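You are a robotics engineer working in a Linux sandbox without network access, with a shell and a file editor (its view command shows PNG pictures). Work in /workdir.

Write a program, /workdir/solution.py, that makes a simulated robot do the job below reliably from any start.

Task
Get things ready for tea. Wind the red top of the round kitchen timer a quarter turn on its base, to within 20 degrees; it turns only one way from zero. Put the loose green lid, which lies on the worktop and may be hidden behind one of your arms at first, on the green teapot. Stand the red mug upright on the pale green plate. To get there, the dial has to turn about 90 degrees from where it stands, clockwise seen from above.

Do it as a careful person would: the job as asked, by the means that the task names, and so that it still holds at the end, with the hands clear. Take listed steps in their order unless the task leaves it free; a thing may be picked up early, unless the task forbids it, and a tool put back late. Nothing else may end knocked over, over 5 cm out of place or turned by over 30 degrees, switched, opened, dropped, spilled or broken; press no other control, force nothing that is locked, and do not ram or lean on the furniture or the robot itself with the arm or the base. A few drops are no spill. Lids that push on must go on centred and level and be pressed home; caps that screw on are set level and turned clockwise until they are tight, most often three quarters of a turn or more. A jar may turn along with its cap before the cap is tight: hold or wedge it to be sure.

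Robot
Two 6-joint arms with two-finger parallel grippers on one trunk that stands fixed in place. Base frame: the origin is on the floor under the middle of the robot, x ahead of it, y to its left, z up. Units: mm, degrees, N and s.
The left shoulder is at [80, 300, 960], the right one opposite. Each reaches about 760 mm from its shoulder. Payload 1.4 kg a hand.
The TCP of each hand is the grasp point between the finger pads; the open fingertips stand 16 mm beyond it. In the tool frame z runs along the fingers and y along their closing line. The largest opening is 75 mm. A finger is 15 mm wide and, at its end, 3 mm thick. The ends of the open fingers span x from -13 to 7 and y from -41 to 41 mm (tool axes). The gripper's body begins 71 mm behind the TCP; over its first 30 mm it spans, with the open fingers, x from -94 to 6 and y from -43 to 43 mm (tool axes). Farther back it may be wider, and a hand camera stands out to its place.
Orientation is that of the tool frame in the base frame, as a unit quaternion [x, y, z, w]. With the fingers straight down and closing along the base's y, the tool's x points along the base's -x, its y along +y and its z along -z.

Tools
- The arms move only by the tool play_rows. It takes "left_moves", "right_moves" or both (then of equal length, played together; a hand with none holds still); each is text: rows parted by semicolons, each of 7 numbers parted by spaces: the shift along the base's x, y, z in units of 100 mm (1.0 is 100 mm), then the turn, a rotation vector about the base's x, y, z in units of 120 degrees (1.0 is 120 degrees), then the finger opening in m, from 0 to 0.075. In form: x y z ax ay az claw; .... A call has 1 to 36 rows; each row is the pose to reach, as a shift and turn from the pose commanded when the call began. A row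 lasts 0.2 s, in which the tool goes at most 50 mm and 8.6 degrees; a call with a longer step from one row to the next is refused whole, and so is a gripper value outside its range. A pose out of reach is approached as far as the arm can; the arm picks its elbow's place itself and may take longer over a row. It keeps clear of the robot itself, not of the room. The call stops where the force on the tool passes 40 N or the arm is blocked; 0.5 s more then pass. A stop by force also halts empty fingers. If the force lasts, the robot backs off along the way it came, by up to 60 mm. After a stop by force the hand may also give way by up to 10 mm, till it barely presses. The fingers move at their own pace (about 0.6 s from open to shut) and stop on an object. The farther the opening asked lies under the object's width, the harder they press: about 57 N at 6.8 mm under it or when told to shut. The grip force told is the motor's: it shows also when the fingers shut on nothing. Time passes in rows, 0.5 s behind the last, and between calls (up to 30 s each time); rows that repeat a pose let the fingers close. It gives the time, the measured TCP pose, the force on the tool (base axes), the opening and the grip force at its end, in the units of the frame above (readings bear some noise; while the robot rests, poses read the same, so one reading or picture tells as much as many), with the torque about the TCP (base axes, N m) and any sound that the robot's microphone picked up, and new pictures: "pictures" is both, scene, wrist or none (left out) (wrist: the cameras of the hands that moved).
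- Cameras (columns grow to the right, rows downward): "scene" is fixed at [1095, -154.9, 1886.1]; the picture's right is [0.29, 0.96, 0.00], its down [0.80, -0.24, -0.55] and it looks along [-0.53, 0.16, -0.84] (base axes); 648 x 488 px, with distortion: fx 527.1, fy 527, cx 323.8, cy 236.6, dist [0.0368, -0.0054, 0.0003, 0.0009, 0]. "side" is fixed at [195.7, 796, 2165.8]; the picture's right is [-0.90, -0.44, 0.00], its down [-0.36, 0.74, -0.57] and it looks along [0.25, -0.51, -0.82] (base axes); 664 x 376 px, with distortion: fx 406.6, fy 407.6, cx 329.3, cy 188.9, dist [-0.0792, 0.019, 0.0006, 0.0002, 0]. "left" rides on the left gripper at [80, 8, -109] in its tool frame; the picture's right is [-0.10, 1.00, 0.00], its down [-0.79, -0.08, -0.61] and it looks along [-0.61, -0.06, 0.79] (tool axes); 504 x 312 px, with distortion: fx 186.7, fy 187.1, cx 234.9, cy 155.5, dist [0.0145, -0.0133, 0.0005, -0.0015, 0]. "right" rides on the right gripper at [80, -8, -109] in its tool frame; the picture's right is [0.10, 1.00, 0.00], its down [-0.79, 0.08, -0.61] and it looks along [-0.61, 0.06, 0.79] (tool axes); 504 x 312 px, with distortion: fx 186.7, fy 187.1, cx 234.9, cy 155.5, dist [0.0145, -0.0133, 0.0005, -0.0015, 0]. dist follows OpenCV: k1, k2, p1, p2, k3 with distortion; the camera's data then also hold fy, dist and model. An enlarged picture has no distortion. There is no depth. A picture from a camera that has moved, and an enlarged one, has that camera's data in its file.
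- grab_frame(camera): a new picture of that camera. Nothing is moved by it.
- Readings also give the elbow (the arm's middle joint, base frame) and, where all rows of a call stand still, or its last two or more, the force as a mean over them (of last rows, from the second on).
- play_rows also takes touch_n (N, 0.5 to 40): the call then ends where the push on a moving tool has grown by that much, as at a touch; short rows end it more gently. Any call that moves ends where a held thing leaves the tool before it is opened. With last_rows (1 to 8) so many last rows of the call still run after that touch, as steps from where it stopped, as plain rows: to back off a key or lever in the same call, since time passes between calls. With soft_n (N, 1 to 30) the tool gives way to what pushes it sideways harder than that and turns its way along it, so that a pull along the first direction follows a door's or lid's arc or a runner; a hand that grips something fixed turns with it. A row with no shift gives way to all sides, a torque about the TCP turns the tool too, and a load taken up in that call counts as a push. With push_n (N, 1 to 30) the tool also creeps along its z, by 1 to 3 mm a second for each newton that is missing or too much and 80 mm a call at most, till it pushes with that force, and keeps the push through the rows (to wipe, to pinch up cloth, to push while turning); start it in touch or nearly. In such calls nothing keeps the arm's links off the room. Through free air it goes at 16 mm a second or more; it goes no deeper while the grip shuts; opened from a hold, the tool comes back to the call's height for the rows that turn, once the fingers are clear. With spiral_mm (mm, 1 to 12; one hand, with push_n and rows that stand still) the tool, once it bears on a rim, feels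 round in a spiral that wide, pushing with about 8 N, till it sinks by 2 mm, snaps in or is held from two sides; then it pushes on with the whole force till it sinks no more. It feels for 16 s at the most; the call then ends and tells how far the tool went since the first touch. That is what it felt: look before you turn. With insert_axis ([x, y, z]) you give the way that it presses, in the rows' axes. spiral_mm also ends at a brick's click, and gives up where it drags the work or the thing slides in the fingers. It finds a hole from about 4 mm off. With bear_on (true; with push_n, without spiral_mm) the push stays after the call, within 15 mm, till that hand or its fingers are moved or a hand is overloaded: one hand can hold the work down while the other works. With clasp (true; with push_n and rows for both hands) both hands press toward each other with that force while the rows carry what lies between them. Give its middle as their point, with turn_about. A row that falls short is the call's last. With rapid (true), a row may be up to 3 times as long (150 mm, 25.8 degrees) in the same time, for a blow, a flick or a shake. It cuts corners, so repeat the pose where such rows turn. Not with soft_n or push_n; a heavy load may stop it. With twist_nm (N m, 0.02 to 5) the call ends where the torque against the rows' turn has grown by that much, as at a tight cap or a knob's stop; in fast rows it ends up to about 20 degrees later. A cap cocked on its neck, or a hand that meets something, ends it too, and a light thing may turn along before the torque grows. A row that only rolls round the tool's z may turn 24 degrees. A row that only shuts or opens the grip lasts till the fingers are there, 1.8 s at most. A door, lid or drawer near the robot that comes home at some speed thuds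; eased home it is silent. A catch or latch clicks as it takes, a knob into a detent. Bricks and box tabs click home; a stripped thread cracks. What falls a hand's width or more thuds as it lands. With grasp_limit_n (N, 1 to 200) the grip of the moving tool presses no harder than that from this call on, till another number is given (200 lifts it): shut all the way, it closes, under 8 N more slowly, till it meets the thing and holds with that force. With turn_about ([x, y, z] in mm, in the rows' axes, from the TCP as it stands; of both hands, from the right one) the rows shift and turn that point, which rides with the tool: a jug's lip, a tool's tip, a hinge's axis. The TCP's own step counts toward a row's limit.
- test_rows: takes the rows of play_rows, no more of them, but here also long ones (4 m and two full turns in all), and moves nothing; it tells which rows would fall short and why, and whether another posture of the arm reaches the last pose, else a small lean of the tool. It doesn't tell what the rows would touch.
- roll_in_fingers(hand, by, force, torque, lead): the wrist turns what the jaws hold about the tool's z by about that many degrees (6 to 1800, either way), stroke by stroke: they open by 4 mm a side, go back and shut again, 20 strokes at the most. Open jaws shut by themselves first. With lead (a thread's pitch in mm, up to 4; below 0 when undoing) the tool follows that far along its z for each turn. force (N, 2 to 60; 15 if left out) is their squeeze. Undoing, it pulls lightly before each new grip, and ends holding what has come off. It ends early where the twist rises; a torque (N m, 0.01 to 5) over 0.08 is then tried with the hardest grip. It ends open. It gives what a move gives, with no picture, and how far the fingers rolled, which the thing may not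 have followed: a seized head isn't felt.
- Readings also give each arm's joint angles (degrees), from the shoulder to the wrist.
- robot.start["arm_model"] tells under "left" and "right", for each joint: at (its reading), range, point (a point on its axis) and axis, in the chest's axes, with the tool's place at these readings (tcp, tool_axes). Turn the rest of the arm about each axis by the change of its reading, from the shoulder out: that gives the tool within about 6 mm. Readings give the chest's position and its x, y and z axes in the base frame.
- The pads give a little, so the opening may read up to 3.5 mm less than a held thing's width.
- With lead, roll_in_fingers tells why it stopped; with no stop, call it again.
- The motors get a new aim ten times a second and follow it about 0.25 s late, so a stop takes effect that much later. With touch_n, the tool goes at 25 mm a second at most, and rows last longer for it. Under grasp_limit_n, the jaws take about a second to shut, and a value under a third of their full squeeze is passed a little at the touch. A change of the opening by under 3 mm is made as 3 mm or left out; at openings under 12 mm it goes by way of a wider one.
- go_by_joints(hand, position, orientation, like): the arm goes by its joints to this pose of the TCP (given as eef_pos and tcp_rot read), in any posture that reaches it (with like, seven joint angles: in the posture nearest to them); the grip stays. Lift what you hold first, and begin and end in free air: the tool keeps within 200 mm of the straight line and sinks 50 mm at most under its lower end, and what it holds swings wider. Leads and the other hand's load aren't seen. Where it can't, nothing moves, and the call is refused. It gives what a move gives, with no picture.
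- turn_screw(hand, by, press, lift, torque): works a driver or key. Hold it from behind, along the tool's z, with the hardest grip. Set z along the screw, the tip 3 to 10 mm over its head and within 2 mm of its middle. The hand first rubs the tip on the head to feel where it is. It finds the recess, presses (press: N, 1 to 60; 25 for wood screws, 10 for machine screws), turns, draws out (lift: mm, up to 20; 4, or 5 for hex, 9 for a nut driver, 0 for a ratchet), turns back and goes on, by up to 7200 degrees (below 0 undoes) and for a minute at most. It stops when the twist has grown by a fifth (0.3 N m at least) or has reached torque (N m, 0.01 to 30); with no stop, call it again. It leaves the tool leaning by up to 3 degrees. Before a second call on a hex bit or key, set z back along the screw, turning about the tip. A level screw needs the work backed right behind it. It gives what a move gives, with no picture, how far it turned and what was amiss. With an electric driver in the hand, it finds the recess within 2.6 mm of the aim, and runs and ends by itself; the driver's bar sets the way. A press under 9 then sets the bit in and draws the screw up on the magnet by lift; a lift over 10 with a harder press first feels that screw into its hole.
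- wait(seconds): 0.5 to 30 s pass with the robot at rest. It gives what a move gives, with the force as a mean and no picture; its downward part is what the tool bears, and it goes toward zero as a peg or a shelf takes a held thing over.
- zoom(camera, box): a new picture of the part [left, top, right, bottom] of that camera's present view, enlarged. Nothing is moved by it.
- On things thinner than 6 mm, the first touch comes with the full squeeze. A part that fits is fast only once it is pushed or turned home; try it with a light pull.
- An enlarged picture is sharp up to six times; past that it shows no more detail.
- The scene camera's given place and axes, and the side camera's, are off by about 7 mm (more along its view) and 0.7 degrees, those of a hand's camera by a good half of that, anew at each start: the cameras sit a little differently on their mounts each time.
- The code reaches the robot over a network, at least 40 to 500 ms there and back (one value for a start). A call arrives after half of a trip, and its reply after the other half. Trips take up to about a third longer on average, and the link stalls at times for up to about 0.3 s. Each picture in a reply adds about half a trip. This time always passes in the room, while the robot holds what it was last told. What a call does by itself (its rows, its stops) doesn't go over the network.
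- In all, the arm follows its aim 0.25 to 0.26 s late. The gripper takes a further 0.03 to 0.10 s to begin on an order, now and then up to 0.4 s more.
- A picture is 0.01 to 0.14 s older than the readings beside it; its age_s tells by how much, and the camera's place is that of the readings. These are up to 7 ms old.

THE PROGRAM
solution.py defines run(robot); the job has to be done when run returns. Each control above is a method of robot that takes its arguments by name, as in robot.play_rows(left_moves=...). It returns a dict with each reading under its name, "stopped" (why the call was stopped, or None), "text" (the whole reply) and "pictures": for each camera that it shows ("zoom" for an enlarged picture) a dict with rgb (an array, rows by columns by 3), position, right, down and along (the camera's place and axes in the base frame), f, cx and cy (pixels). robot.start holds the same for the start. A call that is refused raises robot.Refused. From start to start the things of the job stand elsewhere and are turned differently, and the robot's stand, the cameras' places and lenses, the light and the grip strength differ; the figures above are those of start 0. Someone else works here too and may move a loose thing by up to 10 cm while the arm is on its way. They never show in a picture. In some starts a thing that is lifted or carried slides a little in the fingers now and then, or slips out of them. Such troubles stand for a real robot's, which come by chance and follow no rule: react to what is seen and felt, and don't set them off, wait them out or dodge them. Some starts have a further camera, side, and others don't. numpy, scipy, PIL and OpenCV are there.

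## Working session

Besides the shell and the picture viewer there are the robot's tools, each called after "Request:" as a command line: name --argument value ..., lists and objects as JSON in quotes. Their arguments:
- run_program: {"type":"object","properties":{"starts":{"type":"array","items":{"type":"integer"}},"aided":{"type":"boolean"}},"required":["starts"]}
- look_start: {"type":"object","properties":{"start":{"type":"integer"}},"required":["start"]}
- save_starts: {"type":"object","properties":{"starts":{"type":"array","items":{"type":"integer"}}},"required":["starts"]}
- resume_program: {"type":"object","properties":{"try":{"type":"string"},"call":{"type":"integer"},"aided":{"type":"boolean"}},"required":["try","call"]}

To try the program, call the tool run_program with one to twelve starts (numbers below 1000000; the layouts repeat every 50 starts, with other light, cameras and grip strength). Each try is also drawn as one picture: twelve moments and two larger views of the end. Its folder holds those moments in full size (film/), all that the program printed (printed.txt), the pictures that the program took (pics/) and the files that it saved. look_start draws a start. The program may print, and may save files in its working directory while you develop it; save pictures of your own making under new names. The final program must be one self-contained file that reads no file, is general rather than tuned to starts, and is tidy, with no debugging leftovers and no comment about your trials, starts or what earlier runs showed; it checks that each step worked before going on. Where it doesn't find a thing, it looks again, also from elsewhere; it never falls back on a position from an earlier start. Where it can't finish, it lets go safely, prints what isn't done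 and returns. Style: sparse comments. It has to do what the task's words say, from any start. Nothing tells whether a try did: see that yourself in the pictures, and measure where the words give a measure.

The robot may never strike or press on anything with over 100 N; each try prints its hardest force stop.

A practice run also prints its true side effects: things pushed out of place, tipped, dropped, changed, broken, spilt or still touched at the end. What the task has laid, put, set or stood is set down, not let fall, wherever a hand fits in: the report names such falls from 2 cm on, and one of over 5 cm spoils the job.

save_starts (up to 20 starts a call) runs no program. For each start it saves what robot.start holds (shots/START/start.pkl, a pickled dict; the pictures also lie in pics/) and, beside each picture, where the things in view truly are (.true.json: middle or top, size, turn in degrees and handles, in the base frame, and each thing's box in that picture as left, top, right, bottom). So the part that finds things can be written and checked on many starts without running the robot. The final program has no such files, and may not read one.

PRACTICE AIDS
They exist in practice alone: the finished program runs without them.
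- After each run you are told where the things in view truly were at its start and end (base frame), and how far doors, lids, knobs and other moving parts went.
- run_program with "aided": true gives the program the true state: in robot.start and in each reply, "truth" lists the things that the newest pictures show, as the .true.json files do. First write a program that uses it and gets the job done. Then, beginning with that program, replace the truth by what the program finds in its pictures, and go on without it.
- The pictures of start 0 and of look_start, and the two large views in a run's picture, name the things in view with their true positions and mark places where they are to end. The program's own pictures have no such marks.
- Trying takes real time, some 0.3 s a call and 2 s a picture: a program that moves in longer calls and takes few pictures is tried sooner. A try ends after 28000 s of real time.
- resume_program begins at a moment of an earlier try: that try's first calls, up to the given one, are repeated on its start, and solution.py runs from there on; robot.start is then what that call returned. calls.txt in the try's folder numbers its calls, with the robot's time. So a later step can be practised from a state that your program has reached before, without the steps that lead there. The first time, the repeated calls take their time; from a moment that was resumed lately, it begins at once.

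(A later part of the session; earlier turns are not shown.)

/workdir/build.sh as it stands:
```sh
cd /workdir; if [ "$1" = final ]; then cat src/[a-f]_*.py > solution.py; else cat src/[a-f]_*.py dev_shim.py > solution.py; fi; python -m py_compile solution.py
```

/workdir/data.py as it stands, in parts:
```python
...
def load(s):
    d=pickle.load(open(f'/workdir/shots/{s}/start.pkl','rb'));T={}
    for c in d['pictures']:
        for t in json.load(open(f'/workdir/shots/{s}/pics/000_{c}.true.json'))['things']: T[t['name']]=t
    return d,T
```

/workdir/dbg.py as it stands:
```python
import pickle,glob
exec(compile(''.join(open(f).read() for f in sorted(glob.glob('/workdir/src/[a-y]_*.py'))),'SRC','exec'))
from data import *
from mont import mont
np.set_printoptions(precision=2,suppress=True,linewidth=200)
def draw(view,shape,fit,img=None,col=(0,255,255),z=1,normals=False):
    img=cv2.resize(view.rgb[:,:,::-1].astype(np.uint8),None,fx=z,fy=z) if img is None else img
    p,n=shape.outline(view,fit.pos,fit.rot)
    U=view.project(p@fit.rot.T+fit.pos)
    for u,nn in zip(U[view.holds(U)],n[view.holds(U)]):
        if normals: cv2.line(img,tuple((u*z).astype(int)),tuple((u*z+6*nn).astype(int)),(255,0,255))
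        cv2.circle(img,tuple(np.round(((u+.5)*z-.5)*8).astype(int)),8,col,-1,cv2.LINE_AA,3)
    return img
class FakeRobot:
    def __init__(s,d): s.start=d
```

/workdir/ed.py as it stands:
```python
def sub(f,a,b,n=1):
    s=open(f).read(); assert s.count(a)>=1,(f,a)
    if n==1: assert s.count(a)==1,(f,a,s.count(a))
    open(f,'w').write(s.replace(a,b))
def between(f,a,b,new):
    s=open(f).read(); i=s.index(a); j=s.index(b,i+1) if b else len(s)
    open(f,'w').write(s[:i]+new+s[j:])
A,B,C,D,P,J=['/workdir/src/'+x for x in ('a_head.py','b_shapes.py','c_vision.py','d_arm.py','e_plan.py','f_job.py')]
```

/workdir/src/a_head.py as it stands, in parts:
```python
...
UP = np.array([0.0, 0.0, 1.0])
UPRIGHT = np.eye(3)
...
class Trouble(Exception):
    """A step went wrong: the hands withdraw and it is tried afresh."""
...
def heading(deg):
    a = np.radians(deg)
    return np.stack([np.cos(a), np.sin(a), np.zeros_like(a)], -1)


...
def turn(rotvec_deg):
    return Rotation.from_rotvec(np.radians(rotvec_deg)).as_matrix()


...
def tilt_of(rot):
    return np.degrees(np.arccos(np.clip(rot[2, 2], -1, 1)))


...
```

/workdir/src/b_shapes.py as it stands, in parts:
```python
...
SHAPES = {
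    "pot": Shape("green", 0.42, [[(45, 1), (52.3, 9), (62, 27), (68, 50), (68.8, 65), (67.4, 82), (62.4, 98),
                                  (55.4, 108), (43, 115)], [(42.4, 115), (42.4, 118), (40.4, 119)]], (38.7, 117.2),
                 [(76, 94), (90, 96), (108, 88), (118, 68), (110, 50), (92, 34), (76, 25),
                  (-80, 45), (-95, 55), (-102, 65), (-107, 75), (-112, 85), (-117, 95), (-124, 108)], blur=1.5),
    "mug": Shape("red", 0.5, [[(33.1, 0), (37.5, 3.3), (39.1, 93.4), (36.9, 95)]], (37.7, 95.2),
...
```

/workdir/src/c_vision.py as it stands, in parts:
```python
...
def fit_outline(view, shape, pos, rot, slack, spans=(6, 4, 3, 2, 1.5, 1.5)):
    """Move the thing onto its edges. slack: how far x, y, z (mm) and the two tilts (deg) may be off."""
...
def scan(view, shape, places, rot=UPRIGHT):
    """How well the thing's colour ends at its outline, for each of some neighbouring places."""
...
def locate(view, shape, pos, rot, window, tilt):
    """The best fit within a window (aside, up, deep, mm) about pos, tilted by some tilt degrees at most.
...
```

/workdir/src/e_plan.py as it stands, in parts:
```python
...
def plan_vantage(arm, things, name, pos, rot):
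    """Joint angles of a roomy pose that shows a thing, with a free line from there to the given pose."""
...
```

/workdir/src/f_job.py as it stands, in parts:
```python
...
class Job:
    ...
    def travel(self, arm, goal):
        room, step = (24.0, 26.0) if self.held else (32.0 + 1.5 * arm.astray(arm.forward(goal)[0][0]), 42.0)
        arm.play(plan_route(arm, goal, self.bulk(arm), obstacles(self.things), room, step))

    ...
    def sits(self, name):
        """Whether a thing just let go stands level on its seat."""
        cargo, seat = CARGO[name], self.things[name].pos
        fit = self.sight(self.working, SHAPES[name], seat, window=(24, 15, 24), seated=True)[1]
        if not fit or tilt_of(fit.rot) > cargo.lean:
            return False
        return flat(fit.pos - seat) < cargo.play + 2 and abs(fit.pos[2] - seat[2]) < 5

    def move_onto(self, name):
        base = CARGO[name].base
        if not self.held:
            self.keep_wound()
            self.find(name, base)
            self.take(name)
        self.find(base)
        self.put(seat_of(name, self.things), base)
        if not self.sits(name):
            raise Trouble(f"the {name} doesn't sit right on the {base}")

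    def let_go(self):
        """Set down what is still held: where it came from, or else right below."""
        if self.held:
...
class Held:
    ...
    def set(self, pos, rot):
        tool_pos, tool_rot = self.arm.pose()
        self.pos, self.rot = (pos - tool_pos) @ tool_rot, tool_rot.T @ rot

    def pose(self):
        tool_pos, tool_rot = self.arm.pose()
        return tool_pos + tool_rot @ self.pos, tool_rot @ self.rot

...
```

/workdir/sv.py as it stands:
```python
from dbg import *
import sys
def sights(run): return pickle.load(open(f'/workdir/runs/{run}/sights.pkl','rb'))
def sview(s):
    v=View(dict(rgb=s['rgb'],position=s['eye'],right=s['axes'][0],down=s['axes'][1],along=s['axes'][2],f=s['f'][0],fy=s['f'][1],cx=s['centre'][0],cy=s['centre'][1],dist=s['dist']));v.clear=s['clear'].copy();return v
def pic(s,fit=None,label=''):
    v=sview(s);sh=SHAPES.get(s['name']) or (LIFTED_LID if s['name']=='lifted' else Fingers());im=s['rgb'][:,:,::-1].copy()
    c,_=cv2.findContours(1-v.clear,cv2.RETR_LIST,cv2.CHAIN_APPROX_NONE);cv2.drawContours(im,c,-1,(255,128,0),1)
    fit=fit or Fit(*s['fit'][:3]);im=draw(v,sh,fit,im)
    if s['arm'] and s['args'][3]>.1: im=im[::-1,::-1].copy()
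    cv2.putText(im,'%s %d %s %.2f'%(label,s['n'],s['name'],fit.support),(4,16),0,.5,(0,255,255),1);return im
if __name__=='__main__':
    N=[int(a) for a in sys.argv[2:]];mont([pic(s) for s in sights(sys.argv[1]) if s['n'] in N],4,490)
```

```bash
cd /workdir && grep -vE 'learn' runs/038_start116/trace.txt | cut -c1-150 | awk '/plan_take/{f=1} f' | awk '/see lid wrist/{if($1==last){c++; if(c>0) next} else {c=0}; last=$1} {print}' | sed -n 1,95p
```

```text
 42  56.3 plan_take ['right', 44.0, -17.4, 0.0]
 43  58.2   grip 44.0 -> 44.0 0.1
 44  62.1   play l 16 by [-130.2  333.7  104. ] err [-0.  -0.3  0.7] q [  0. -40. 114.  51.  90.  -0.] F [0.  0.3 1. ]  
 46  65.0   play r 7 by [  74.3  -98.1 -119.7] err [-0.6  0.7 -2.1] q [-17. -17. 124.  30.  90.   0.] F [ 0.7  0.8 -0.6]  
 48  65.0   see lid wrist off [  6.6 -11.9 -16. ] tilt [0.8 1.8] sup 0.88 score 0.92 
 50  66.9   see lid wrist off [ 0.2 -0.   0. ] tilt [0.6 1.7] sup 0.80 score 0.92 
 51  69.0   play r 5 by [ 64.5 -25.8 -19.7] err [-0.5  0.1 -2.6] q [-18.   0. 114.  24.  89.  -0.] F [-3.8  2.  -0.7]  
 52  69.0   see lid wrist off [-5.  47.2 12.2] tilt [-0.6  2.6] sup 0.18 score 0.22 
 53  69.0   see lid wrist off [20.9 74.6  0.7] tilt [ 0.1 -0.1] sup 0.86 score 0.72 WIDE
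 55  71.0   see lid wrist off [-0.6  0.4  0.4] tilt [-0.1 -0.2] sup 0.77 score 0.73 
 56  71.0   see lid far off [-0.5 -0.5 -0.2] tilt [-0.  0.] sup 0.01 score 0.00 
 56  71.0 confirm scene lid [ 472.8 -429.3  900. ] None | true [nan nan nan] yaw None tilt None
 56  71.0 RECOVER Outdated the lid keeps moving
 56  71.0 plan_take ['right', 24.0, -27.1, 0.0]
 57  77.3   play r 15 by [29.4 76.1 86.4] err [-0.4 -1.1 -0.5] q [-6. 26. 53. 81. 99. 20.] F [0.7 0.7 1.3]  
 59  77.3   see lid wrist off [-1.3  2.3  0.8] tilt [ 0.5 -0.3] sup 0.85 score 0.73 
 60  80.0   play r 4 by [ 20.6  -9.5 -56.8] err [-0.3 -0.7 -1.7] q [-7. 27. 66. 67. 98. 19.] F [3.1 0.6 3.2]  
 61  80.0   see lid wrist off [-0.4 -1.9  0.3] tilt [ 0.2 -0.2] sup 0.81 score 0.73 
 62  81.9   play r 4 by [ 13.4  -7.9 -35.9] err [0.3 0.5 0.1] q [-8. 29. 71. 59. 98. 18.] F [ 3.5 -0.2  2.4]  
 63  81.9   see lid wrist off [-0.1 -0.5  0.1] tilt [-0.1 -0.1] sup 0.75 score 0.73 
 64  86.0   play r 5 by [ -0.4  -0.9 -32. ] err [ 4.4 -0.6  2.9] q [-8. 29. 79. 51. 97. 18.] F [-3.1  0.8 -1.6] W 
 65  89.3   play r 3 by [-4.4  0.6 -2.9] err [ 3.5 -1.   2.9] q [-8. 29. 79. 51. 98. 18.] F [-0.9 -1.6  0.1] W 
 66  92.4   play r 2 by [-3.5  1.  -2.9] err [ 2.8 -1.6  2.5] q [-8. 29. 79. 52. 97. 18.] F [ 3.6 -0.5  1. ] W 
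 67  92.4   see lid wrist off [0.5 1.4 0.4] tilt [ 0.1 -0.4] sup 0.74 score 0.71 
 68  94.9   grip 0.0 -> 18.5 28.5
 68  94.9 plan_slide [18.4, -44.3, 0.0]
 69  97.2   play r 8 by [ 18.4 -44.3   6. ] err [-0.7  0.2 -0.4] q [-13.  35.  67.  55.  96.  13.] F [-5.2  2.5 -2.7]  0.8
 70  98.9   play r 5 by [-0.  0. 30.] err [-0.8  0.6 -1. ] q [-13.  36.  60.  62.  96.  13.] F [-5.8  1.6 -3.1]  0.8
 71  98.9   see lifted wrist off [ 0.4  1.7 -0. ] tilt [-0.  -0.3] sup 0.98 score 0.91 
 71  98.9   hold [22.9  0.2 38. ] tilt 0.3 to seat [  67.1 -170.4  -74.4] | true [nan nan nan] None
 71  98.9 plan_put [11.0]
 72 104.5   play r 23 by [-66.4 173.  102.4] err [-0.5 -1.4 -0.7] q [ 7. 22. 56. 79. 88. -2.] F [-1.8 -0.1 -1.3]  0.8
 74 104.5   see lifted wrist off [-0.2  0.3 -0.3] tilt [ 0.  -0.1] sup 0.88 score 0.69 
 74 104.5   hold [23.2  0.5 38.3] tilt 0.2 to seat [-1.  -1.1 27. ] | true [nan nan nan] None
 75 104.5   see pot wrist off [-3.9 -0.4 -0.7] tilt [ 1.  -0.4] sup 0.58 score 0.59 
 75 104.5   look: to seat [ 4.7  1.9 26.1] | true [nan nan nan] None sup 0.99
 76 108.7   play r 2 by [-4.9 -1.9 -4.1] err [-0.2  0.5  0.7] q [ 7. 20. 60. 77. 88. -3.] F [-2.4 -0.6 -3.2] W 0.8
 77 108.7   see lifted wrist off [ 0.2 -0.4  0.4] tilt [ 0.1 -0. ] sup 0.80 score 0.61 
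 77 108.7   hold [22.9  0.1 38. ] tilt 0.1 to seat [-0.2  0.  23. ] | true [nan nan nan] None
 78 108.7   see pot wrist off [-1.   1.2 -1.1] tilt [0.7 0.7] sup 0.54 score 0.51 
 78 108.7   look: to seat [-0.3  0.6 23.1] | true [nan nan nan] None sup 0.86
 79 112.5   play r 11 by [  0.2  -0.7 -24.1] err [0.4 0.1 0.4] q [ 7. 18. 69. 70. 88. -3.] F [ 1.9 -1.   4.1]  0.8
 80 113.6   play r 2 by [0. 0. 0.] err [-0.   0.4  0.3] q [ 7. 18. 69. 70. 88. -3.] F [ 0.  -0.2  0.7]  
 81 114.7   grip 44.0 -> 43.5 0.1
 82 116.3   play r 4 by [-0. -0. 32.] err [-0.2 -0.1 -1.6] q [ 7. 21. 57. 79. 88. -3.] F [-4.7 -1.  -3.3]  
 83 116.3   see lid wrist off [-32.6  -8.4  24.6] tilt [ 1.7 -1.7] sup 0.52 score 0.68 
 83 116.3 SITS lid False | true [nan nan nan] None
 83 116.3 RECOVER Trouble the lid doesn't sit right on the pot
 84 121.8   play r 11 by [-153.3  -54.3   42.9] err [-0.2  0.1  1.1] q [  0. -40. 113.  52.  90.  -0.] F [-0.1  1.6 -0.1]  
 85 121.8 plan_take ['right', 44.0, 11.0, 0.0]
 86 124.8   play r 6 by [105.6  44.8 -34.8] err [-2.5 -1.8 -3. ] q [ 6. -9. 97. 52. 86. -4.] F [-1.6 -0.2 -3.4]  
 88 124.8   see lid wrist off [ 0.3  1.3 -0.7] tilt [ 0.  -0.5] sup 0.51 score 0.41 
 89 128.2   play r 4 by [ 43.7  11.1 -10.1] err [ 1.1  0.4 -2.1] q [ 7. -0. 92. 48. 87. -3.] F [-5.6 -1.1 -5.6]  
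 90 128.2   see lid wrist off [-0.3  0.4 -0.5] tilt [ 0.4 -0.4] sup 0.57 score 0.37 
 91 133.4   play r 5 by [ -1.6  -0.2 -30.4] err [-0.4  0.2 -1.1] q [  7.  -2. 101.  40.  87.  -3.] F [-0.1  0.   0. ] W 
 92 133.4   see lid wrist off [ 0.2 -0.8  0.2] tilt [ 0.5 -0.6] sup 0.51 score 0.32 
 93 137.0   grip 0.0 -> 18.8 28.3
 93 137.0 plan_slide [0.0, 0.0, 0.0]
 94 138.8   play r 5 by [-0. -0. 30.] err [ 0.9  0.4 -2. ] q [ 7. -1. 93. 46. 87. -3.] F [-3.2 -0.3 -4.4]  0.8
 95 138.8   see lifted wrist off [-0.7 -0.2  0.6] tilt [0.1 0.3] sup 0.74 score 0.62 
 95 138.8   hold [26.3  0.3 29.5] tilt 0.5 to seat [ 0.1  0.3 28.6] | true [nan nan nan] None
 95 138.8 plan_put [11.0]
 96 141.7   play r 9 by [-0.5 -0.2 -0.6] err [ 0.6 -0.3  1.2] q [ 7. -1. 94. 45. 87. -3.] F [0.1 0.3 0.7]  0.8
 98 141.7   see lifted wrist off [-0.4 -0.2 -0.1] tilt [0.  0.1] sup 0.68 score 0.63 
 98 141.7   hold [26.8  0.3 29.3] tilt 0.1 to seat [ 0.2 -0.5 29.1] | true [nan nan nan] None
 99 141.7   see pot wrist off [-0.5  0.5 -1.7] tilt [0.8 0.7] sup 0.59 score 0.65 
 99 141.7   look: to seat [ 0.4  1.1 29.4] | true [nan nan nan] None sup 0.95
100 146.2   play r 3 by [-0.3 -1.2 -7.4] err [ 0.6  0.5 -0.2] q [ 7. -2. 96. 44. 86. -3.] F [ 1.2  0.5 -1.4] W 0.8
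101 146.2   see lifted wrist off [-0.2 -0.   0.2] tilt [-0.2  0.2] sup 0.76 score 0.68 
101 146.2   hold [26.8  0.3 29. ] tilt 0.2 to seat [ 0.4  0.6 22. ] | true [nan nan nan] None
102 146.2   see pot wrist off [-0.6  0.4 -0.5] tilt [0.4 0.5] sup 0.56 score 0.61 
102 146.2   look: to seat [ 0.4  1.3 22.1] | true [nan nan nan] None sup 0.97
103 150.2   play r 2 by [-0.5 -1.3 -0.1] err [ 0.1 -0.1 -0.9] q [ 6. -2. 96. 43. 86. -3.] F [-1.   0.5 -2.3] W 0.8
104 150.2   see lifted wrist off [-0.1  0.2  0. ] tilt [-0.1  0.1] sup 0.74 score 0.65 
104 150.2   hold [26.8  0.5 29. ] tilt 0.2 to seat [ 0.   0.1 21.1] | true [nan nan nan] None
105 150.2   see pot wrist off [-0.3  0.8 -0.3] tilt [0.3 0.4] sup 0.59 score 0.62 
105 150.2   look: to seat [-0.1  0.  21.2] | true [nan nan nan] None sup 0.98
106 154.0   play r 11 by [  0.   -0.1 -22.2] err [1.3 0.6 2. ] q [  6.  -2. 102.  38.  86.  -3.] F [0.7 0.2 4. ]  0.8
107 155.1   play r 2 by [0. 0. 0.] err [0.2 0.2 0.4] q [  6.  -2. 102.  38.  86.  -3.] F [-0.4  0.1  0.5]  
108 156.2   grip 44.0 -> 43.8 0.0
109 157.7   play r 4 by [-0. -0. 32.] err [ 0.3  0.7 -2.9] q [ 7. -1. 93. 45. 86. -3.] F [-4.8 -0.2 -5.2]  
110 157.7   see lid wrist off [3.  2.1 0.5] tilt [ 0.3 -0.6] sup 0.65 score 0.36 
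110 157.7 SITS lid True | true [nan nan nan] None
110 157.7 plan_take ['left', 27.0, -12.9, -1.0]
111 162.1   grip 44.0 -> 43.8 0.0
112 164.6   play r 9 by [-150.6  -53.8   49.3] err [0.9 0.7 3.5] q [  0. -40. 113.  51.  90.   0.] F [ 0.7  1.8 -0.6]  
114 168.5   play l 9 by [ 148.3 -146.9  -17.6] err [0.2 0.  1.6] q [23. 16. 64. 66. 95.  7.] F [2.  0.  2.7]  
116 168.5   see mug wrist off [-4.1 -5.3  1.8] tilt [ 0.4 -0.3] sup 0.79 score 0.81 
116 168.5 RECOVER Outdated the mug keeps moving
116 168.5 plan_take ['left', 27.0, -12.9, 1.0]
117 171.8   play l 5 by [11.2 62.8  0.1] err [-0.9 -0.4 -1.2] q [13. 14. 67. 65. 90. -1.] F [-6.   0.8 -5.6]  
119 171.8   see mug wrist off [-0.3  1.8 -0.1] tilt [-0.  -0.3] sup 0.86 score 0.83 
120 173.8   play l 4 by [ 39.3  -6.7 -46.9] err [-0.2 -1.3 -1.1] q [13. 20. 70. 56. 91. -2.] F [ 0.8 -0.9  3.1]  
121 173.8   see mug wrist off [ 0.9  0.  -0.6] tilt [ 0.  -0.1] sup 0.82 score 0.82 
122 178.1   play l 6 by [  1.    1.4 -41.5] err [-0.7 -0.8 -1. ] q [13. 19. 82. 45. 91. -2.] F [-0.3  0.4 -0.4] W 
```

```bash
cd /workdir && cat > t63.py <<'EOF'
from sv import *
import glob,os,sys
from multiprocessing import Pool
cv2.setNumThreads(1)
def one(run):
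    try: S=sights(run)
    except Exception: return []
    out=[];seen=set()
    for s in S:
        if s['name']!='lid' or s['n'] in seen or s['args'][3]<.1 or s['args'][0][2]<985 or s['args'][2][0]>60 or s['held']: continue
        seen.add(s['n']);v=sview(s);sh=SHAPES['lid'];pos,rot,win,tilt=s['args'];T=s['T']
        lev=locate(v,sh,pos,rot,win,tilt);near=fit_outline(v,sh,pos,rot,[4,4,4,2,2],(3.5,2.5,2,1.5,1.5));near.score=scan(v,sh,near.pos[None],near.rot)[0]
        turns = [UPRIGHT] + [turn(lean * heading(a + 4 * lean)) for lean in (8, 16) for a in range(0, 360, 72)]
        fits=[locate(v,sh,pos + sh.middle - r @ sh.middle + 0.2 * tilt_of(r) * UP,r,(15,9,18),5.0) for r in turns]
        tr=T.get('teapot lid',{});
        out.append(dict(run=run,n=s['n'],win=win,tilt=tr.get('tilt'),z=tr.get('centre',[0,0,0])[2],fits=[(f.pos-pos,tilt_of(f.rot),f.support,f.score) for f in [near,lev]+fits]))
    return out
if __name__=='__main__':
    runs=[os.path.basename(d) for d in sorted(glob.glob('/workdir/runs/0[23]*_*')) if int(os.path.basename(d)[:3])>=26]
    with Pool(2) as p: R=sum(p.map(one,runs,1),[])
    pickle.dump(R,open('t63.pkl','wb'));print(len(R))
EOF
OMP_NUM_THREADS=1 OPENBLAS_NUM_THREADS=1 timeout 570 python t63.py; python - <<'EOF'
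import pickle,numpy as np
np.set_printoptions(precision=1,suppress=True)
R=pickle.load(open('/workdir/t63.pkl','rb'));W=lambda f:f[2]*(.3+f[3])
for r in R:
    F=r['fits'];b=max(F,key=W);n=F[0]
    bad=(r['tilt'] or 0)>2 or (r['z'] and abs(r['z']-1029)>2)
    if bad or b[1]>2.8 or np.hypot(*b[0][:2])>7 or abs(b[0][2])>5:
        print(r['run'],r['n'],r['win'][0],'BAD' if bad else 'ok ',r['tilt'],r['z'],'near',n[0],'%.1f %.2f %.2f'%n[1:],'best',b[0],'%.1f %.2f %.2f'%b[1:],'ratio %.2f'%(W(b)/max(W(n),1e-3)))
ok=[r for r in R if not((r['tilt'] or 0)>2 or (r['z'] and abs(r['z']-1029)>2))]
print(len(ok),'near support',np.percentile([r['fits'][0][2] for r in ok],[0,1,5,25,50]).round(2).tolist())
EOF
```

```text
179
033_start22 67 36 BAD 18 1031.0 near [ 1.4  0.3 -2. ] 2.0 0.18 0.34 best [  0.8 -13.7   2.9] 16.8 0.62 0.49 ratio 4.28
033_start22 69 36 BAD 18 1031.0 near [ 1.1  1.  -0.5] 2.7 0.36 0.45 best [-10.2  -9.6   6. ] 17.4 0.54 0.51 ratio 1.64
033_start22 71 36 BAD 18 1031.0 near [ 1.4 -3.2 -0.8] 2.7 0.40 0.42 best [ -7.7 -13.    5. ] 16.7 0.68 0.50 ratio 1.91
033_start22 73 36 BAD 18 1031.0 near [ 0.   0.1 -0.2] 0.8 0.30 0.63 best [-8.7 -6.6  1.4] 11.4 0.48 0.67 ratio 1.66
033_start22 75 36 BAD 18 1031.0 near [0.6 0.2 0.1] 0.7 0.40 0.53 best [ 3.3  7.1 -9.4] 16.5 0.43 0.64 ratio 1.23
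033_start22 78 36 BAD 18 1031.0 near [0.6 0.1 1.5] 0.1 0.06 0.18 best [29.6  7.   9.2] 18.7 0.70 0.75 ratio 23.88
033_start22 80 36 BAD 18 1031.0 near [ 0.1  2.4 -0.2] 3.3 0.41 0.56 best [-3.7 -5.4  1.3] 15.6 0.77 0.76 ratio 2.35
033_start22 82 36 BAD 18 1031.0 near [-0.1  0.8  0.2] 0.6 0.26 0.38 best [ 5.4  3.1 -1.5] 15.9 0.75 0.76 ratio 4.48
033_start22 84 36 BAD 18 1031.0 near [-0.3  3.1 -0.6] 2.9 0.40 0.56 best [-8.8 -7.8  3.3] 16.5 0.76 0.80 ratio 2.47
033_start22 86 36 BAD 18 1031.0 near [-0.3  0.7  0. ] 0.8 0.25 0.38 best [ 3.5  2.2 -0.9] 16.7 0.74 0.78 ratio 4.68
033_start22 88 36 BAD 18 1031.0 near [-0.5  2.9 -0.8] 2.7 0.43 0.57 best [-7.7 -7.6  2.7] 15.6 0.79 0.76 ratio 2.22
033_start22 91 36 BAD 18 1031.0 near [ 0.8 -0.1 -1.4] 1.8 0.36 0.46 best [-8.5 -9.8  3.7] 16.5 0.63 0.49 ratio 1.82
033_start22 93 36 BAD 18 1031.0 near [ 1.3 -1.8 -0.1] 2.4 0.39 0.46 best [-11.2 -12.9   7.7] 17.7 0.64 0.48 ratio 1.70
033_start22 95 9 BAD 14 1031.0 near [-2.8 -2.3  3. ] 1.8 0.46 0.34 best [-9.2 -8.8  5.4] 11.5 0.74 0.43 ratio 1.84
035_start53 42 36 BAD 175 1006.0 near [-0.9  1.4 -0.8] 0.7 0.38 0.44 best [0.3 3.2 1.2] 5.3 0.56 0.43 ratio 1.43
035_start53 44 36 BAD 175 1006.0 near [-1.8  2.5  2. ] 2.2 0.37 0.42 best [ 3.2  4.5 -0.3] 6.1 0.56 0.41 ratio 1.47
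035_start53 46 36 BAD 175 1006.0 near [-1.6  0.8  1.4] 3.1 0.47 0.43 best [ 1.9  1.7 -0.1] 6.2 0.53 0.43 ratio 1.15
035_start53 48 9 BAD 175 1006.0 near [-1.2  0.9  0.8] 3.4 0.52 0.35 best [-7.2 -1.2  3. ] 6.2 0.60 0.36 ratio 1.17
035_start53 49 36 BAD 175 1006.0 near [-1.6  0.5  0.9] 2.5 0.49 0.32 best [11.1  7.3 -2.6] 9.5 0.50 0.38 ratio 1.12
035_start53 51 36 BAD 175 1006.0 near [-3.4 -1.4  2.1] 1.5 0.31 0.32 best [-10.6  -5.5   3. ] 7.1 0.58 0.32 ratio 1.87
035_start53 53 36 BAD 175 1006.0 near [-1.8 -1.1  0.4] 2.6 0.46 0.32 best [ 9.8  5.4 -2.8] 8.5 0.53 0.38 ratio 1.27
035_start53 55 36 BAD 175 1006.0 near [-3.1 -1.4  1.9] 1.7 0.31 0.32 best [ 0.8  0.  -0.4] 10.0 0.50 0.40 ratio 1.78
035_start53 69 36 BAD 176 1006.0 near [ 1.3 -0.9  0.2] 1.5 0.33 0.40 best [-9.4 -4.5 -0.2] 5.7 0.55 0.36 ratio 1.60
035_start53 71 36 BAD 176 1006.0 near [ 0.2 -2.   1.2] 1.2 0.43 0.32 best [ 0.3 -1.3  4.5] 3.0 0.50 0.37 ratio 1.25
035_start53 75 36 BAD 176 1006.0 near [ 1.  -1.4  0.7] 2.0 0.43 0.35 best [ 1.  -1.   0.2] 5.9 0.56 0.34 ratio 1.29
035_start53 77 36 BAD 176 1006.0 near [0.8 0.1 0.8] 0.5 0.42 0.33 best [ 9.8  8.6 -1.6] 6.8 0.52 0.45 ratio 1.48
035_start53 79 36 BAD 176 1006.0 near [ 0.9 -0.9  1.6] 1.9 0.39 0.44 best [-7.5 -5.2  3.5] 7.2 0.57 0.36 ratio 1.32
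035_start53 81 36 BAD 176 1006.0 near [-2.7 -0.9  2.1] 3.1 0.43 0.39 best [19.3  4.7 -5. ] 3.4 0.61 0.38 ratio 1.39
035_start53 83 36 BAD 176 1006.0 near [-1.3 -0.   0.9] 2.3 0.45 0.38 best [-20.4  -5.4   6.6] 5.2 0.53 0.45 ratio 1.30
035_start53 85 36 BAD 176 1006.0 near [-1.9 -0.1  0.5] 2.8 0.43 0.43 best [19.   5.2 -6. ] 3.6 0.55 0.38 ratio 1.18
035_start53 87 36 BAD 176 1006.0 near [-0.9  0.1  0.6] 2.2 0.48 0.38 best [-17.7  -4.5   4.3] 7.1 0.60 0.42 ratio 1.33
035_start53 90 9 BAD 176 1006.0 near [-1.9  1.8  1.9] 2.9 0.54 0.31 best [-6.4 -0.6  3.4] 3.6 0.59 0.30 ratio 1.05
035_start53 91 36 BAD 176 1006.0 near [-2.3  1.5  1.9] 1.8 0.45 0.31 best [0.  2.9 1.5] 6.2 0.56 0.29 ratio 1.20
035_start53 106 36 BAD 176 1006.0 near [ 1.5  1.  -1.8] 1.7 0.32 0.37 best [ 22.5   1.1 -11.3] 4.6 0.62 0.37 ratio 1.98
035_start53 108 36 BAD 176 1006.0 near [ 2.   0.7 -0.5] 2.9 0.66 0.35 best [ 2.   0.7 -0.5] 2.9 0.66 0.35 ratio 1.00
035_start53 112 36 BAD 176 1006.0 near [ 0.9 -0.8 -0.5] 0.3 0.13 0.13 best [-24.6  -0.6  -4.4] 4.5 0.75 0.60 ratio 12.25
035_start53 114 36 BAD 176 1006.0 near [ 0.8 -0.2  0.6] 1.5 0.48 0.51 best [ 3.3 -5.5 -2.8] 11.0 0.57 0.51 ratio 1.20
035_start53 118 36 BAD 176 1006.0 near [-2.8  3.8 -0.4] 2.9 0.46 0.28 best [ 22.    8.5 -10.3] 4.0 0.64 0.36 ratio 1.61
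035_start53 120 36 BAD 176 1006.0 near [ 2.6  1.2 -1.1] 2.7 0.65 0.35 best [ 1.6  0.6 -0.8] 3.7 0.67 0.37 ratio 1.06
035_start53 124 36 BAD 176 1006.0 near [-1.   0.  -2.5] 0.1 0.17 0.15 best [-25.4   3.4  -4.1] 4.0 0.72 0.61 ratio 8.39
035_start53 126 36 BAD 176 1006.0 near [ 0.7 -0.3  0.6] 1.5 0.47 0.51 best [-8.1 -4.7  3.4] 6.2 0.60 0.51 ratio 1.28
035_start53 128 36 BAD 176 1006.0 near [-1.7 -0.6  1.6] 2.9 0.46 0.51 best [ 1.3 -0.1 -0.7] 6.7 0.60 0.50 ratio 1.30
035_start53 131 36 BAD 176 1006.0 near [-0.7  0.7  0.6] 2.6 0.50 0.42 best [ 1.2  0.9 -0.3] 3.8 0.57 0.43 ratio 1.15
035_start53 133 36 BAD 176 1006.0 near [-1.7  0.6  2. ] 2.8 0.43 0.40 best [18.7  5.6 -4.9] 3.4 0.61 0.39 ratio 1.39
035_start53 135 36 BAD 176 1006.0 near [ 0.2  0.3 -0.3] 2.5 0.46 0.40 best [-8.8 -4.8 -0.1] 10.2 0.58 0.42 ratio 1.27
035_start53 137 36 BAD 176 1006.0 near [ 1.5 -1.  -1.2] 1.1 0.40 0.29 best [15.5  5.4 -3.7] 3.6 0.61 0.39 ratio 1.79
035_start53 139 36 BAD 176 1006.0 near [-2.7  0.2  1.7] 2.7 0.41 0.41 best [-23.1  -4.7   8.5] 5.8 0.52 0.51 ratio 1.43
035_start53 141 36 BAD 176 1006.0 near [-3.5 -0.6  1.8] 2.9 0.46 0.39 best [16.   4.3 -4.6] 3.4 0.63 0.39 ratio 1.37
035_start53 143 36 BAD 176 1006.0 near [-0.1 -0.   0.3] 2.4 0.45 0.39 best [-7.6 -4.8 -0.5] 10.4 0.60 0.39 ratio 1.32
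035_start53 147 36 BAD 176 1006.0 near [-2.8  1.6  1. ] 1.5 0.33 0.37 best [13.  10.3 -3.3] 7.5 0.66 0.40 ratio 2.06
035_start53 149 36 BAD 176 1006.0 near [-0.5  0.1  3. ] 2.4 0.48 0.39 best [-10.4  -5.5   3.5] 10.3 0.60 0.39 ratio 1.25
035_start53 151 36 BAD 176 1006.0 near [ 1.1 -1.1 -0.9] 0.7 0.38 0.29 best [7.1 5.  0.8] 3.2 0.61 0.39 ratio 1.92
035_start53 153 36 BAD 176 1006.0 near [-0.6 -0.1  0.5] 2.1 0.45 0.36 best [ 3.1  0.5 -4.2] 7.4 0.65 0.40 ratio 1.52
035_start53 158 36 BAD 176 1006.0 near [-0.2  0.6  1.1] 0.7 0.39 0.40 best [15.9  1.3 -5.1] 3.0 0.65 0.36 ratio 1.57
035_start53 160 36 BAD 176 1006.0 near [ 0.4  0.5 -0.2] 2.7 0.71 0.35 best [ 0.4  0.5 -0.2] 2.7 0.71 0.35 ratio 1.00
035_start53 164 36 BAD 176 1006.0 near [-2.   0.5 -2.8] 0.4 0.15 0.26 best [-25.3  -0.8   1.3] 5.4 0.60 0.54 ratio 6.19
035_start53 166 36 BAD 176 1006.0 near [ 0.6 -0.3  0.9] 1.5 0.38 0.44 best [12.8 -0.4 -5.9] 6.6 0.61 0.39 ratio 1.51
035_start53 168 36 BAD 176 1006.0 near [-0.   0.4  2.7] 2.2 0.54 0.43 best [ 6.7  0.7 -1.2] 3.9 0.62 0.39 ratio 1.09
035_start53 170 36 BAD 176 1006.0 near [-3.1  2.3  3.5] 3.0 0.69 0.35 best [-25.2  -2.8   9.9] 8.1 0.59 0.56 ratio 1.13
035_start53 172 36 BAD 176 1006.0 near [-2.9 -0.5  2.6] 1.9 0.32 0.44 best [-8.8 -0.  -1. ] 16.7 0.60 0.65 ratio 2.39
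035_start53 174 36 BAD 176 1006.0 near [2.6 0.2 0.9] 0.4 0.33 0.54 best [3.  0.5 0.1] 14.1 0.61 0.63 ratio 2.05
035_start53 178 36 BAD 176 1006.0 near [0.2 2.4 0.3] 0.4 0.10 0.24 best [23.4  4.7  4.2] 7.5 0.54 0.35 ratio 6.52
035_start53 180 36 BAD 176 1006.0 near [-1.  -0.4  2.3] 2.5 0.39 0.36 best [25.7  1.3 -5.5] 4.9 0.63 0.39 ratio 1.67
035_start53 182 36 BAD 176 1006.0 near [1.  0.1 0.5] 2.8 0.65 0.39 best [1.  0.1 0.5] 2.8 0.65 0.39 ratio 1.00
035_start53 186 36 BAD 176 1006.0 near [-1.   1.  -0.5] 0.2 0.14 0.20 best [-32.7  -0.6   6.8] 3.6 0.71 0.60 ratio 9.03
035_start53 188 36 BAD 176 1006.0 near [ 0.7 -0.3  0.6] 1.3 0.47 0.47 best [-7.7 -4.4  3.4] 6.1 0.63 0.64 ratio 1.64
035_start53 190 36 BAD 176 1006.0 near [-1.7 -0.3  1.2] 2.3 0.48 0.58 best [ 0.4  0.2 -0.3] 6.6 0.60 0.65 ratio 1.35
035_start53 193 36 BAD 176 1006.0 near [1.2 1.4 2.6] 0.8 0.16 0.30 best [-0.3 -0.2 12.1] 3.8 0.58 0.37 ratio 4.00
035_start53 195 36 BAD 176 1006.0 near [-0.5 -0.3 -0. ] 2.9 0.54 0.37 best [ 2.4  0.5 -1. ] 4.7 0.58 0.35 ratio 1.03
035_start53 197 36 BAD 176 1006.0 near [-1.3  1.5  1.7] 2.8 0.46 0.41 best [1.3 2.  0.5] 4.9 0.55 0.40 ratio 1.19
035_start53 199 9 BAD 176 1006.0 near [-2.3  2.1  0.7] 2.6 0.50 0.33 best [11.   8.8 -3.3] 9.6 0.48 0.42 ratio 1.07
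035_start53 200 36 BAD 176 1006.0 near [-2.6  1.9  0.7] 1.9 0.45 0.33 best [32.  10.6 -3.4] 3.8 0.60 0.26 ratio 1.18
035_start53 202 36 BAD 176 1006.0 near [ 1.4 -0.4 -1.9] 2.7 0.47 0.31 best [13.7 -1.2 -6.5] 1.2 0.63 0.37 ratio 1.49
035_start53 204 36 BAD 176 1006.0 near [-0.9 -0.2  0.2] 0.9 0.58 0.36 best [-1.  -0.1  0.3] 1.0 0.59 0.36 ratio 1.03
035_start53 209 36 BAD 176 1006.0 near [ 0.  -0.3  0.1] 0.2 0.13 0.09 best [-36.8  -0.   -3.8] 3.7 0.77 0.72 ratio 15.97
035_start53 211 36 BAD 176 1006.0 near [ 0.9 -0.2  0.5] 1.5 0.45 0.48 best [-14.6  -5.    2.5] 13.8 0.60 0.67 ratio 1.66
035_start53 213 36 BAD 176 1006.0 near [ 2.9 -0.   2.3] 2.5 0.39 0.63 best [-6.9 -0.1  2.1] 16.1 0.62 0.68 ratio 1.67
035_start53 216 36 BAD 176 1006.0 near [ 1.6 -1.6  2. ] 2.1 0.28 0.30 best [18.6 -2.5  0.3] 3.5 0.56 0.35 ratio 2.15
035_start53 218 36 BAD 176 1006.0 near [ 0.3 -0.2 -0.5] 2.7 0.45 0.34 best [ 2.3  0.2 -0.8] 4.3 0.55 0.36 ratio 1.25
035_start53 222 36 BAD 176 1006.0 near [-0.4 -0.1  0.2] 2.3 0.53 0.39 best [ 2.6  0.9 -1. ] 4.5 0.58 0.44 ratio 1.16
035_start53 224 36 BAD 176 1006.0 near [-1.9  2.2  2.4] 2.7 0.47 0.40 best [ 2.6  3.2 -0. ] 6.7 0.50 0.43 ratio 1.13
035_start53 226 9 BAD 176 1006.0 near [-0.3 -1.4 -0.3] 1.0 0.39 0.26 best [-4.7  2.   2.1] 4.9 0.54 0.38 ratio 1.64
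035_start53 227 36 BAD 176 1006.0 near [-0.5 -1.2 -0.2] 0.7 0.42 0.27 best [-8.7  0.2  3.3] 3.7 0.58 0.27 ratio 1.40
035_start53 229 36 BAD 176 1006.0 near [ 1.5  0.8 -0.2] 2.0 0.54 0.31 best [ 2.6  1.3 -0.5] 2.1 0.58 0.31 ratio 1.07
037_start100 78 24 ok  None 0 near [-1.6 -1.1 -0.6] 0.8 0.19 0.26 best [-7.4 -1.1 -5.3] 0.4 0.65 0.42 ratio 4.43
038_start116 83 24 ok  None 0 near [0.9 0.8 0.7] 0.6 0.40 0.33 best [-32.4  -8.1  23.4] 5.7 0.54 0.69 ratio 2.11
95 near support [0.19, 0.22, 0.39, 0.56, 0.61]
```

```bash
cd /workdir && python - <<'EOF'
from ed import *
sub(J,'''        if not self.sits(name):
            raise Trouble(f"the {name} doesn't sit right on the {base}")
''','''        if not self.sits(name):
            self.travel(self.working, plan_vantage(self.working, self.things, name, *self.working.pose()))
            if not self.sits(name):
                raise Trouble(f"the {name} doesn't sit right on the {base}")
''')
EOF
sh build.sh; grep -vE 'learn|see ' runs/038_start113/trace.txt | cut -c1-170 | awk '/plan_take/{f=1} f' | grep -B3 -A4 -E '!!|slides' | head -70; grep -E 'DIAL|plan_' runs/038_start115/trace.txt | cut -c1-90 | head -20
```

```text
 65  90.0   play r 5 by [-0.  0. 30.] err [-0.2  0.7 -3.7] q [-3. 36. 73. 18. 89.  1.] F [-1.9 -0.8 -3.1]  0.8
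 66  90.0   hold [29.4  0.1 26.4] tilt 1.7 to seat [  47.  -222.8  -81.8] | true [nan nan nan] None
 66  90.0 plan_put [20.0]
      !! 67 play_rows stopped in row 6 (right hand): the held thing left the tool; the commanded pose is now the measured one {} [('left_gripper_width', 75.0), ('right_gr
 67  92.7 RECOVER Trouble the right arm stopped: stopped in row 6 (right hand): the held thing left the tool; the commanded pose is now the measured one
 68  93.8   grip 44.0 -> 44.5 0.0
 70  97.9   play r 11 by [-283.    21.4   36.2] err [ 0.9 -0.8  0.7] q [ -0. -40. 114.  51.  90.  -0.] F [ 0.3 -0.4  0.2]  
 72  97.9 confirm scene pot [ 620.3 -116.   900. ] (array([nan, nan, nan]), np.float64(140.0), np.float64(0.51)) | true [nan nan nan] yaw None tilt None
--
 80 110.7   play r 5 by [ -0.2  -0.3 -31.9] err [-0.3  0.4 -0.5] q [-3. 26. 94.  7. 90.  1.] F [-0.5 -0.3  0.1] W 
 82 113.2   grip 0.0 -> 18.8 26.3
 82 113.2 plan_slide [0.0, 0.0, 0.0]
      !! 83 play_rows stopped in row 5 (right hand): the held thing left the tool; the commanded pose is now the measured one {} [('left_gripper_width', 75.0), ('right_gr
 83 115.5 RECOVER Trouble the right arm stopped: stopped in row 5 (right hand): the held thing left the tool; the commanded pose is now the measured one
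 84 116.8   grip 44.0 -> 44.2 0.1
 86 120.9   play r 12 by [-306.3   22.3  135.6] err [-0.8 -0.5  0.5] q [ -0. -40. 114.  51.  90.  -0.] F [ 0.3 -1.6  1. ]  
 88 120.9 confirm scene pot [ 620.3 -116.   900. ] (array([nan, nan, nan]), np.float64(140.0), np.float64(0.51)) | true [nan nan nan] yaw None tilt None
--
142 215.8   play l 2 by [0. 0. 0.] err [-0.2 -0.1  1.1] q [ 4. 48. 43. 42. 87. -6.] F [-2.6 -0.2 -0.1]  
143 217.0   grip 44.0 -> 44.2 0.0
145 226.5   play l 5 by [-16.    1.3  42. ] err [ 0.9 -0.3 -4.5] q [ 4. 46. 37. 49. 87. -6.] F [-2.4  0.1 -3.4]  
145 226.5 RECOVER Trouble the mug slides in the fingers
146 233.4   play l 5 by [-23.9   1.9  40. ] err [ 0.3 -1.   2.2] q [ 4. 43. 33. 57. 87. -6.] F [6.4 0.1 0.6]  
149 250.6   play l 12 by [-327.1   45.8   36. ] err [ 0.4 -0.3  3.2] q [  0. -40. 113.  51.  90.  -0.] F [ 0.3 -1.6  1.1]  
151 250.6 confirm scene pot [ 620.3 -123.7  900. ] (array([nan, nan, nan]), np.float64(140.0), np.float64(0.51)) | true [nan nan nan] yaw None tilt None
151 250.6 plan_take ['left', 51.0, -12.8, -1.0]
--
162 274.2   play l 6 by [ -2.2   2.  -42.6] err [ 0.5 -0.7 -0.7] q [  6.  43.  55.  32. 100.   9.] F [-0.6 -0.1 -0.3] W 
164 276.5   grip 0.0 -> 8.3 41.1
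164 276.5 plan_slide [0.0, 0.0, 0.0]
      !! 165 play_rows stopped in row 7 (left hand): the held thing left the tool; the commanded pose is now the measured one {} [('left_gripper_width', 0.0), ('right_gri
165 278.8 RECOVER Trouble the left arm stopped: stopped in row 7 (left hand): the held thing left the tool; the commanded pose is now the measured one
166 280.1   grip 44.0 -> 44.4 0.0
168 286.4   play l 14 by [-370.1   44.7   87. ] err [-0.3 -0.1 -0.5] q [  0. -40. 114.  51.  90.   0.] F [-0.7 -1.6 -0.4]  
170 286.4 confirm scene pot [ 620.3 -116.   900. ] (array([nan, nan, nan]), np.float64(140.0), np.float64(0.51)) | true [nan nan nan] yaw None tilt None
 12   6.6 plan_stroke ['right', 61.0, 44.9, 34.3]
 26  29.5 DIAL 0 zero 212 unchecked 0 marks [-0.   0.9  0.8  0. ] | true None base None
 32  40.3 DIAL 33 zero 179 unchecked 0 marks [0.7] | true None base None
 32  40.3 plan_stroke ['right', 58.0, 49.9, 35.0]
 40  50.8 DIAL 32 zero 179 unchecked 0 marks [0.8 0.8 0. ] | true None base None
 46  62.2 DIAL 65 zero 147 unchecked 0 marks [0.9 0. ] | true None base None
 46  62.2 plan_stroke ['right', 58.0, 49.9, 38.0]
 56  78.3 DIAL 64 zero 147 unchecked 0 marks [0.9 0.8 0. ] | true None base None
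 62  90.7 DIAL 79 zero 112 unchecked 0 marks [0.8] | true None base None
 62  90.7 plan_stroke ['right', 58.0, 44.9, 24.0]
 74 109.9 DIAL 78 zero 112 unchecked 0 marks [0.8 0.8 0.8] | true None base None
 80 120.9 DIAL 99 zero 91 unchecked 0 marks [0.9 0. ] | true None base None
 80 120.9 plan_take ['right', 48.0, -8.9, 0.0]
 91 138.7 plan_slide [0.0, 0.0, 0.0]
 93 140.3 plan_put [13.0]
110 166.8 plan_take ['left', 36.0, -16.0, -1.0]
125 183.5 plan_take ['left', 33.0, -9.2, -1.0]
136 203.8 plan_slide [0.0, 0.0, 0.0]
138 205.8 plan_put [5.8]
```

```bash
cd /workdir && grep -vE 'learn' runs/038_start115/trace.txt | cut -c1-150 | awk '$1>=22 && $1<=80' | grep -v 'far off'
```

```text
 22  23.4   play r 5 by [  1.   -1.3 -30.8] err [-0.8  0.3 -2.2] q [28. 49. 61. 11. 75. -9.] F [-4.2 -2.4 -1.1] W 
 23  26.5   play r 2 by [ 0.8 -0.3  2.2] err [-0.7 -0.4 -3.4] q [27. 48. 61. 10. 75. -9.] F [-7.2 -3.7 -0.9] W 
 24  29.5   play r 2 by [0.7 0.4 3.4] err [-0.1  0.2 -0.8] q [27. 49. 61. 10. 75. -9.] F [-4.7 -2.3 -1.6] W 
 25  29.5   see timer wrist off [-0.3 -0.2 -0.3] tilt [-0.3  0.4] sup 0.95 score 0.85 
 26  29.5 DIAL 0 zero 212 unchecked 0 marks [-0.   0.9  0.8  0. ] | true None base None
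 27  31.7   grip 0.0 -> 61.2 15.9
 28  37.7   play r 27 by [-1.8  3.5 -0. ] err [-2.2  1.1  2.1] q [ 36.  50.  57.  15. 112.  12.] F [-1.4 -1.8 -0.7]  
 29  38.7   grip 75.0 -> 75.0 0.1
 30  40.3   play r 4 by [-0. -0. 34.] err [-0.2 -0.3 -2.7] q [ 36.  50.  49.  22. 112.  12.] F [-9.3 -7.8 -3.2]  
 31  40.3   see timer wrist off [-0.8 -1.1  1.2] tilt [ 0.  -0.4] sup 0.79 score 0.97 
 32  40.3 DIAL 33 zero 179 unchecked 0 marks [0.7] | true None base None
 32  40.3 plan_stroke ['right', 58.0, 49.9, 35.0]
 33  44.2   play r 10 by [-12.7 -16.6  36.5] err [-1.1  0.9 -4.3] q [29. 44. 51. 27. 82. -6.] F [-4.2 -2.4 -2.5]  
 35  44.2   see timer wrist off [ 2.2 -1.6 -0.8] tilt [ 0.1 -0.3] sup 0.92 score 1.00 
 36  46.6   play r 4 by [ 18.1  10.3 -32.4] err [-0.6  0.6 -0.8] q [ 27.  53.  43.  27.  71. -13.] F [7.5 4.1 2.3]  
 37  46.6   see timer wrist off [ 0.1  1.3 -0.3] tilt [ 0. -0.] sup 0.77 score 1.00 
 38  50.8   play r 5 by [  0.6   0.6 -31.5] err [-0.  -0.1 -1. ] q [ 27.  53.  51.  20.  72. -13.] F [2.1 0.6 0.8] W 
 39  50.8   see timer wrist off [-0.2  2.2  0.2] tilt [0.1 0.1] sup 0.81 score 0.93 
 40  50.8 DIAL 32 zero 179 unchecked 0 marks [0.8 0.8 0. ] | true None base None
 41  53.4   grip 0.0 -> 61.2 16.1
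 42  59.4   play r 27 by [-1.9  3.1 -0. ] err [-1.5  0.7  1.7] q [ 35.  51.  54.  18. 107.  10.] F [ 1.  -0.5  0.6]  
 43  60.4   grip 75.0 -> 75.0 0.1
 44  62.2   play r 4 by [-0. -0. 34.] err [-0.5  0.1 -2.1] q [ 35.  51.  45.  26. 108.  10.] F [-11.2  -9.3  -4.3]  
 45  62.2   see timer wrist off [-0.9  1.3  0.9] tilt [ 0.1 -0.3] sup 0.80 score 0.97 
 46  62.2 DIAL 65 zero 147 unchecked 0 marks [0.9 0. ] | true None base None
 46  62.2 plan_stroke ['right', 58.0, 49.9, 38.0]
 47  66.1   play r 10 by [-12.8 -15.7  35.1] err [-1.6  2.7 -4. ] q [29. 44. 51. 26. 82. -6.] F [12.7  6.3  4. ]  
 49  66.1   see timer wrist off [ 2.  -2.5 -0.2] tilt [ 0.1 -0.2] sup 0.91 score 1.00 
 50  68.3   play r 4 by [ 18.6   7.6 -32.2] err [-2.2 -0.4 -1.2] q [ 27.  52.  44.  27.  72. -13.] F [-13.9  -6.1  -4.2]  
 51  68.3   see timer wrist off [ 0.3  1.2 -0.9] tilt [0.3 0.1] sup 0.77 score 0.98 
 52  72.3   play r 5 by [  2.6   1.2 -31.5] err [-0.3  1.2 -3.5] q [ 27.  53.  50.  20.  72. -13.] F [-5.  -1.8 -1.4] W 
 53  75.3   play r 2 by [ 0.3 -1.2  3.5] err [-0.6 -0.2 -2.8] q [ 27.  52.  52.  20.  72. -13.] F [-4.9 -2.3 -1.4] W 
 54  78.3   play r 2 by [0.6 0.2 2.8] err [ 0.3 -0.6 -2.3] q [ 27.  53.  51.  20.  72. -13.] F [5.8 2.8 1.3] W 
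 55  78.3   see timer wrist off [-0.8  3.4  0.5] tilt [0.  0.2] sup 0.80 score 0.87 
 56  78.3 DIAL 64 zero 147 unchecked 0 marks [0.9 0.8 0. ] | true None base None
 57  81.3   grip 0.0 -> 60.9 16.4
 58  87.5   play r 28 by [-2.   3.4 -0. ] err [2.4 1.6 0.2] q [ 35.  52.  53.  18. 110.  12.] F [-9.9 -7.2 -0.1]  
 59  88.9   grip 75.0 -> 75.0 0.0
 60  90.7   play r 4 by [-0. -0. 34.] err [-0.7 -0.6 -4.1] q [ 35.  53.  45.  25. 110.  12.] F [-7.8 -5.9 -3. ]  
 61  90.7   see timer wrist off [3.9 0.1 0.9] tilt [-0.2  0.2] sup 0.73 score 0.98 
 62  90.7 DIAL 79 zero 112 unchecked 0 marks [0.8] | true None base None
 62  90.7 plan_stroke ['right', 58.0, 44.9, 24.0]
 63  94.9   play r 11 by [ -9.5 -16.2  45.4] err [ 0.6  0.5 -6.6] q [ 27.  48.  46.  29.  76. -10.] F [-0.2  0.7 -0.2]  
 65  94.9   see timer wrist off [ 1.7 -2.  -0.2] tilt [ 0.2 -0.1] sup 0.92 score 1.00 
 66  96.4   play r 3 by [ 15.1  11.4 -29.7] err [-0.1 -1.  -0.3] q [ 27.  53.  43.  27.  76. -10.] F [-7.  -3.9 -2. ]  
 67  96.4   see timer wrist off [-1.2  2.8 -0.4] tilt [0.4 0. ] sup 0.80 score 0.99 
 68  99.7   play r 2 by [-1.   3.2  0. ] err [ 0.6 -0.6 -4.6] q [27. 53. 43. 26. 77. -9.] F [ 3.5  1.3 -0.2] W 
 69 102.7   play r 2 by [-0.6  0.6  4.6] err [ 0.5 -1.2 -3.3] q [ 27.  53.  43.  26.  77. -10.] F [5.2 2.8 1.4] W 
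 70 105.7   play r 2 by [-0.5  1.2  3.3] err [ 0.2 -1.2 -6.1] q [27. 53. 44. 26. 77. -9.] F [10.2  4.9  2.4] W 
 71 105.7   see timer wrist off [0.2 0.2 0.7] tilt [0.1 0. ] sup 0.78 score 0.99 
 72 109.9   play r 5 by [ -0.1   1.2 -25.3] err [-0.8 -0.4 -0.9] q [28. 52. 52. 19. 77. -9.] F [-4.7 -3.2 -1.1] W 
 73 109.9   see timer wrist off [ 0.1  1.4 -0.6] tilt [-0.1  0.2] sup 0.85 score 0.94 
 74 109.9 DIAL 78 zero 112 unchecked 0 marks [0.8 0.8 0.8] | true None base None
 75 112.1   grip 0.0 -> 61.2 16.1
 76 117.3   play r 23 by [-1.4  2.1 -0. ] err [-0.8  0.8  0.1] q [ 33.  51.  54.  17. 102.   6.] F [10.2  6.   2.8]  
 77 119.1   grip 75.0 -> 75.0 0.0
 78 120.9   play r 4 by [-0. -0. 34.] err [ 0.5  0.4 -1. ] q [ 33.  52.  44.  25. 101.   6.] F [-4.7 -2.9 -0.7]  
 79 120.9   see timer wrist off [ 0.3 -0.2 -0.1] tilt [-0.1 -0.1] sup 0.74 score 0.97 
 80 120.9 DIAL 99 zero 91 unchecked 0 marks [0.9 0. ] | true None base None
 80 120.9 plan_take ['right', 48.0, -8.9, 0.0]
```

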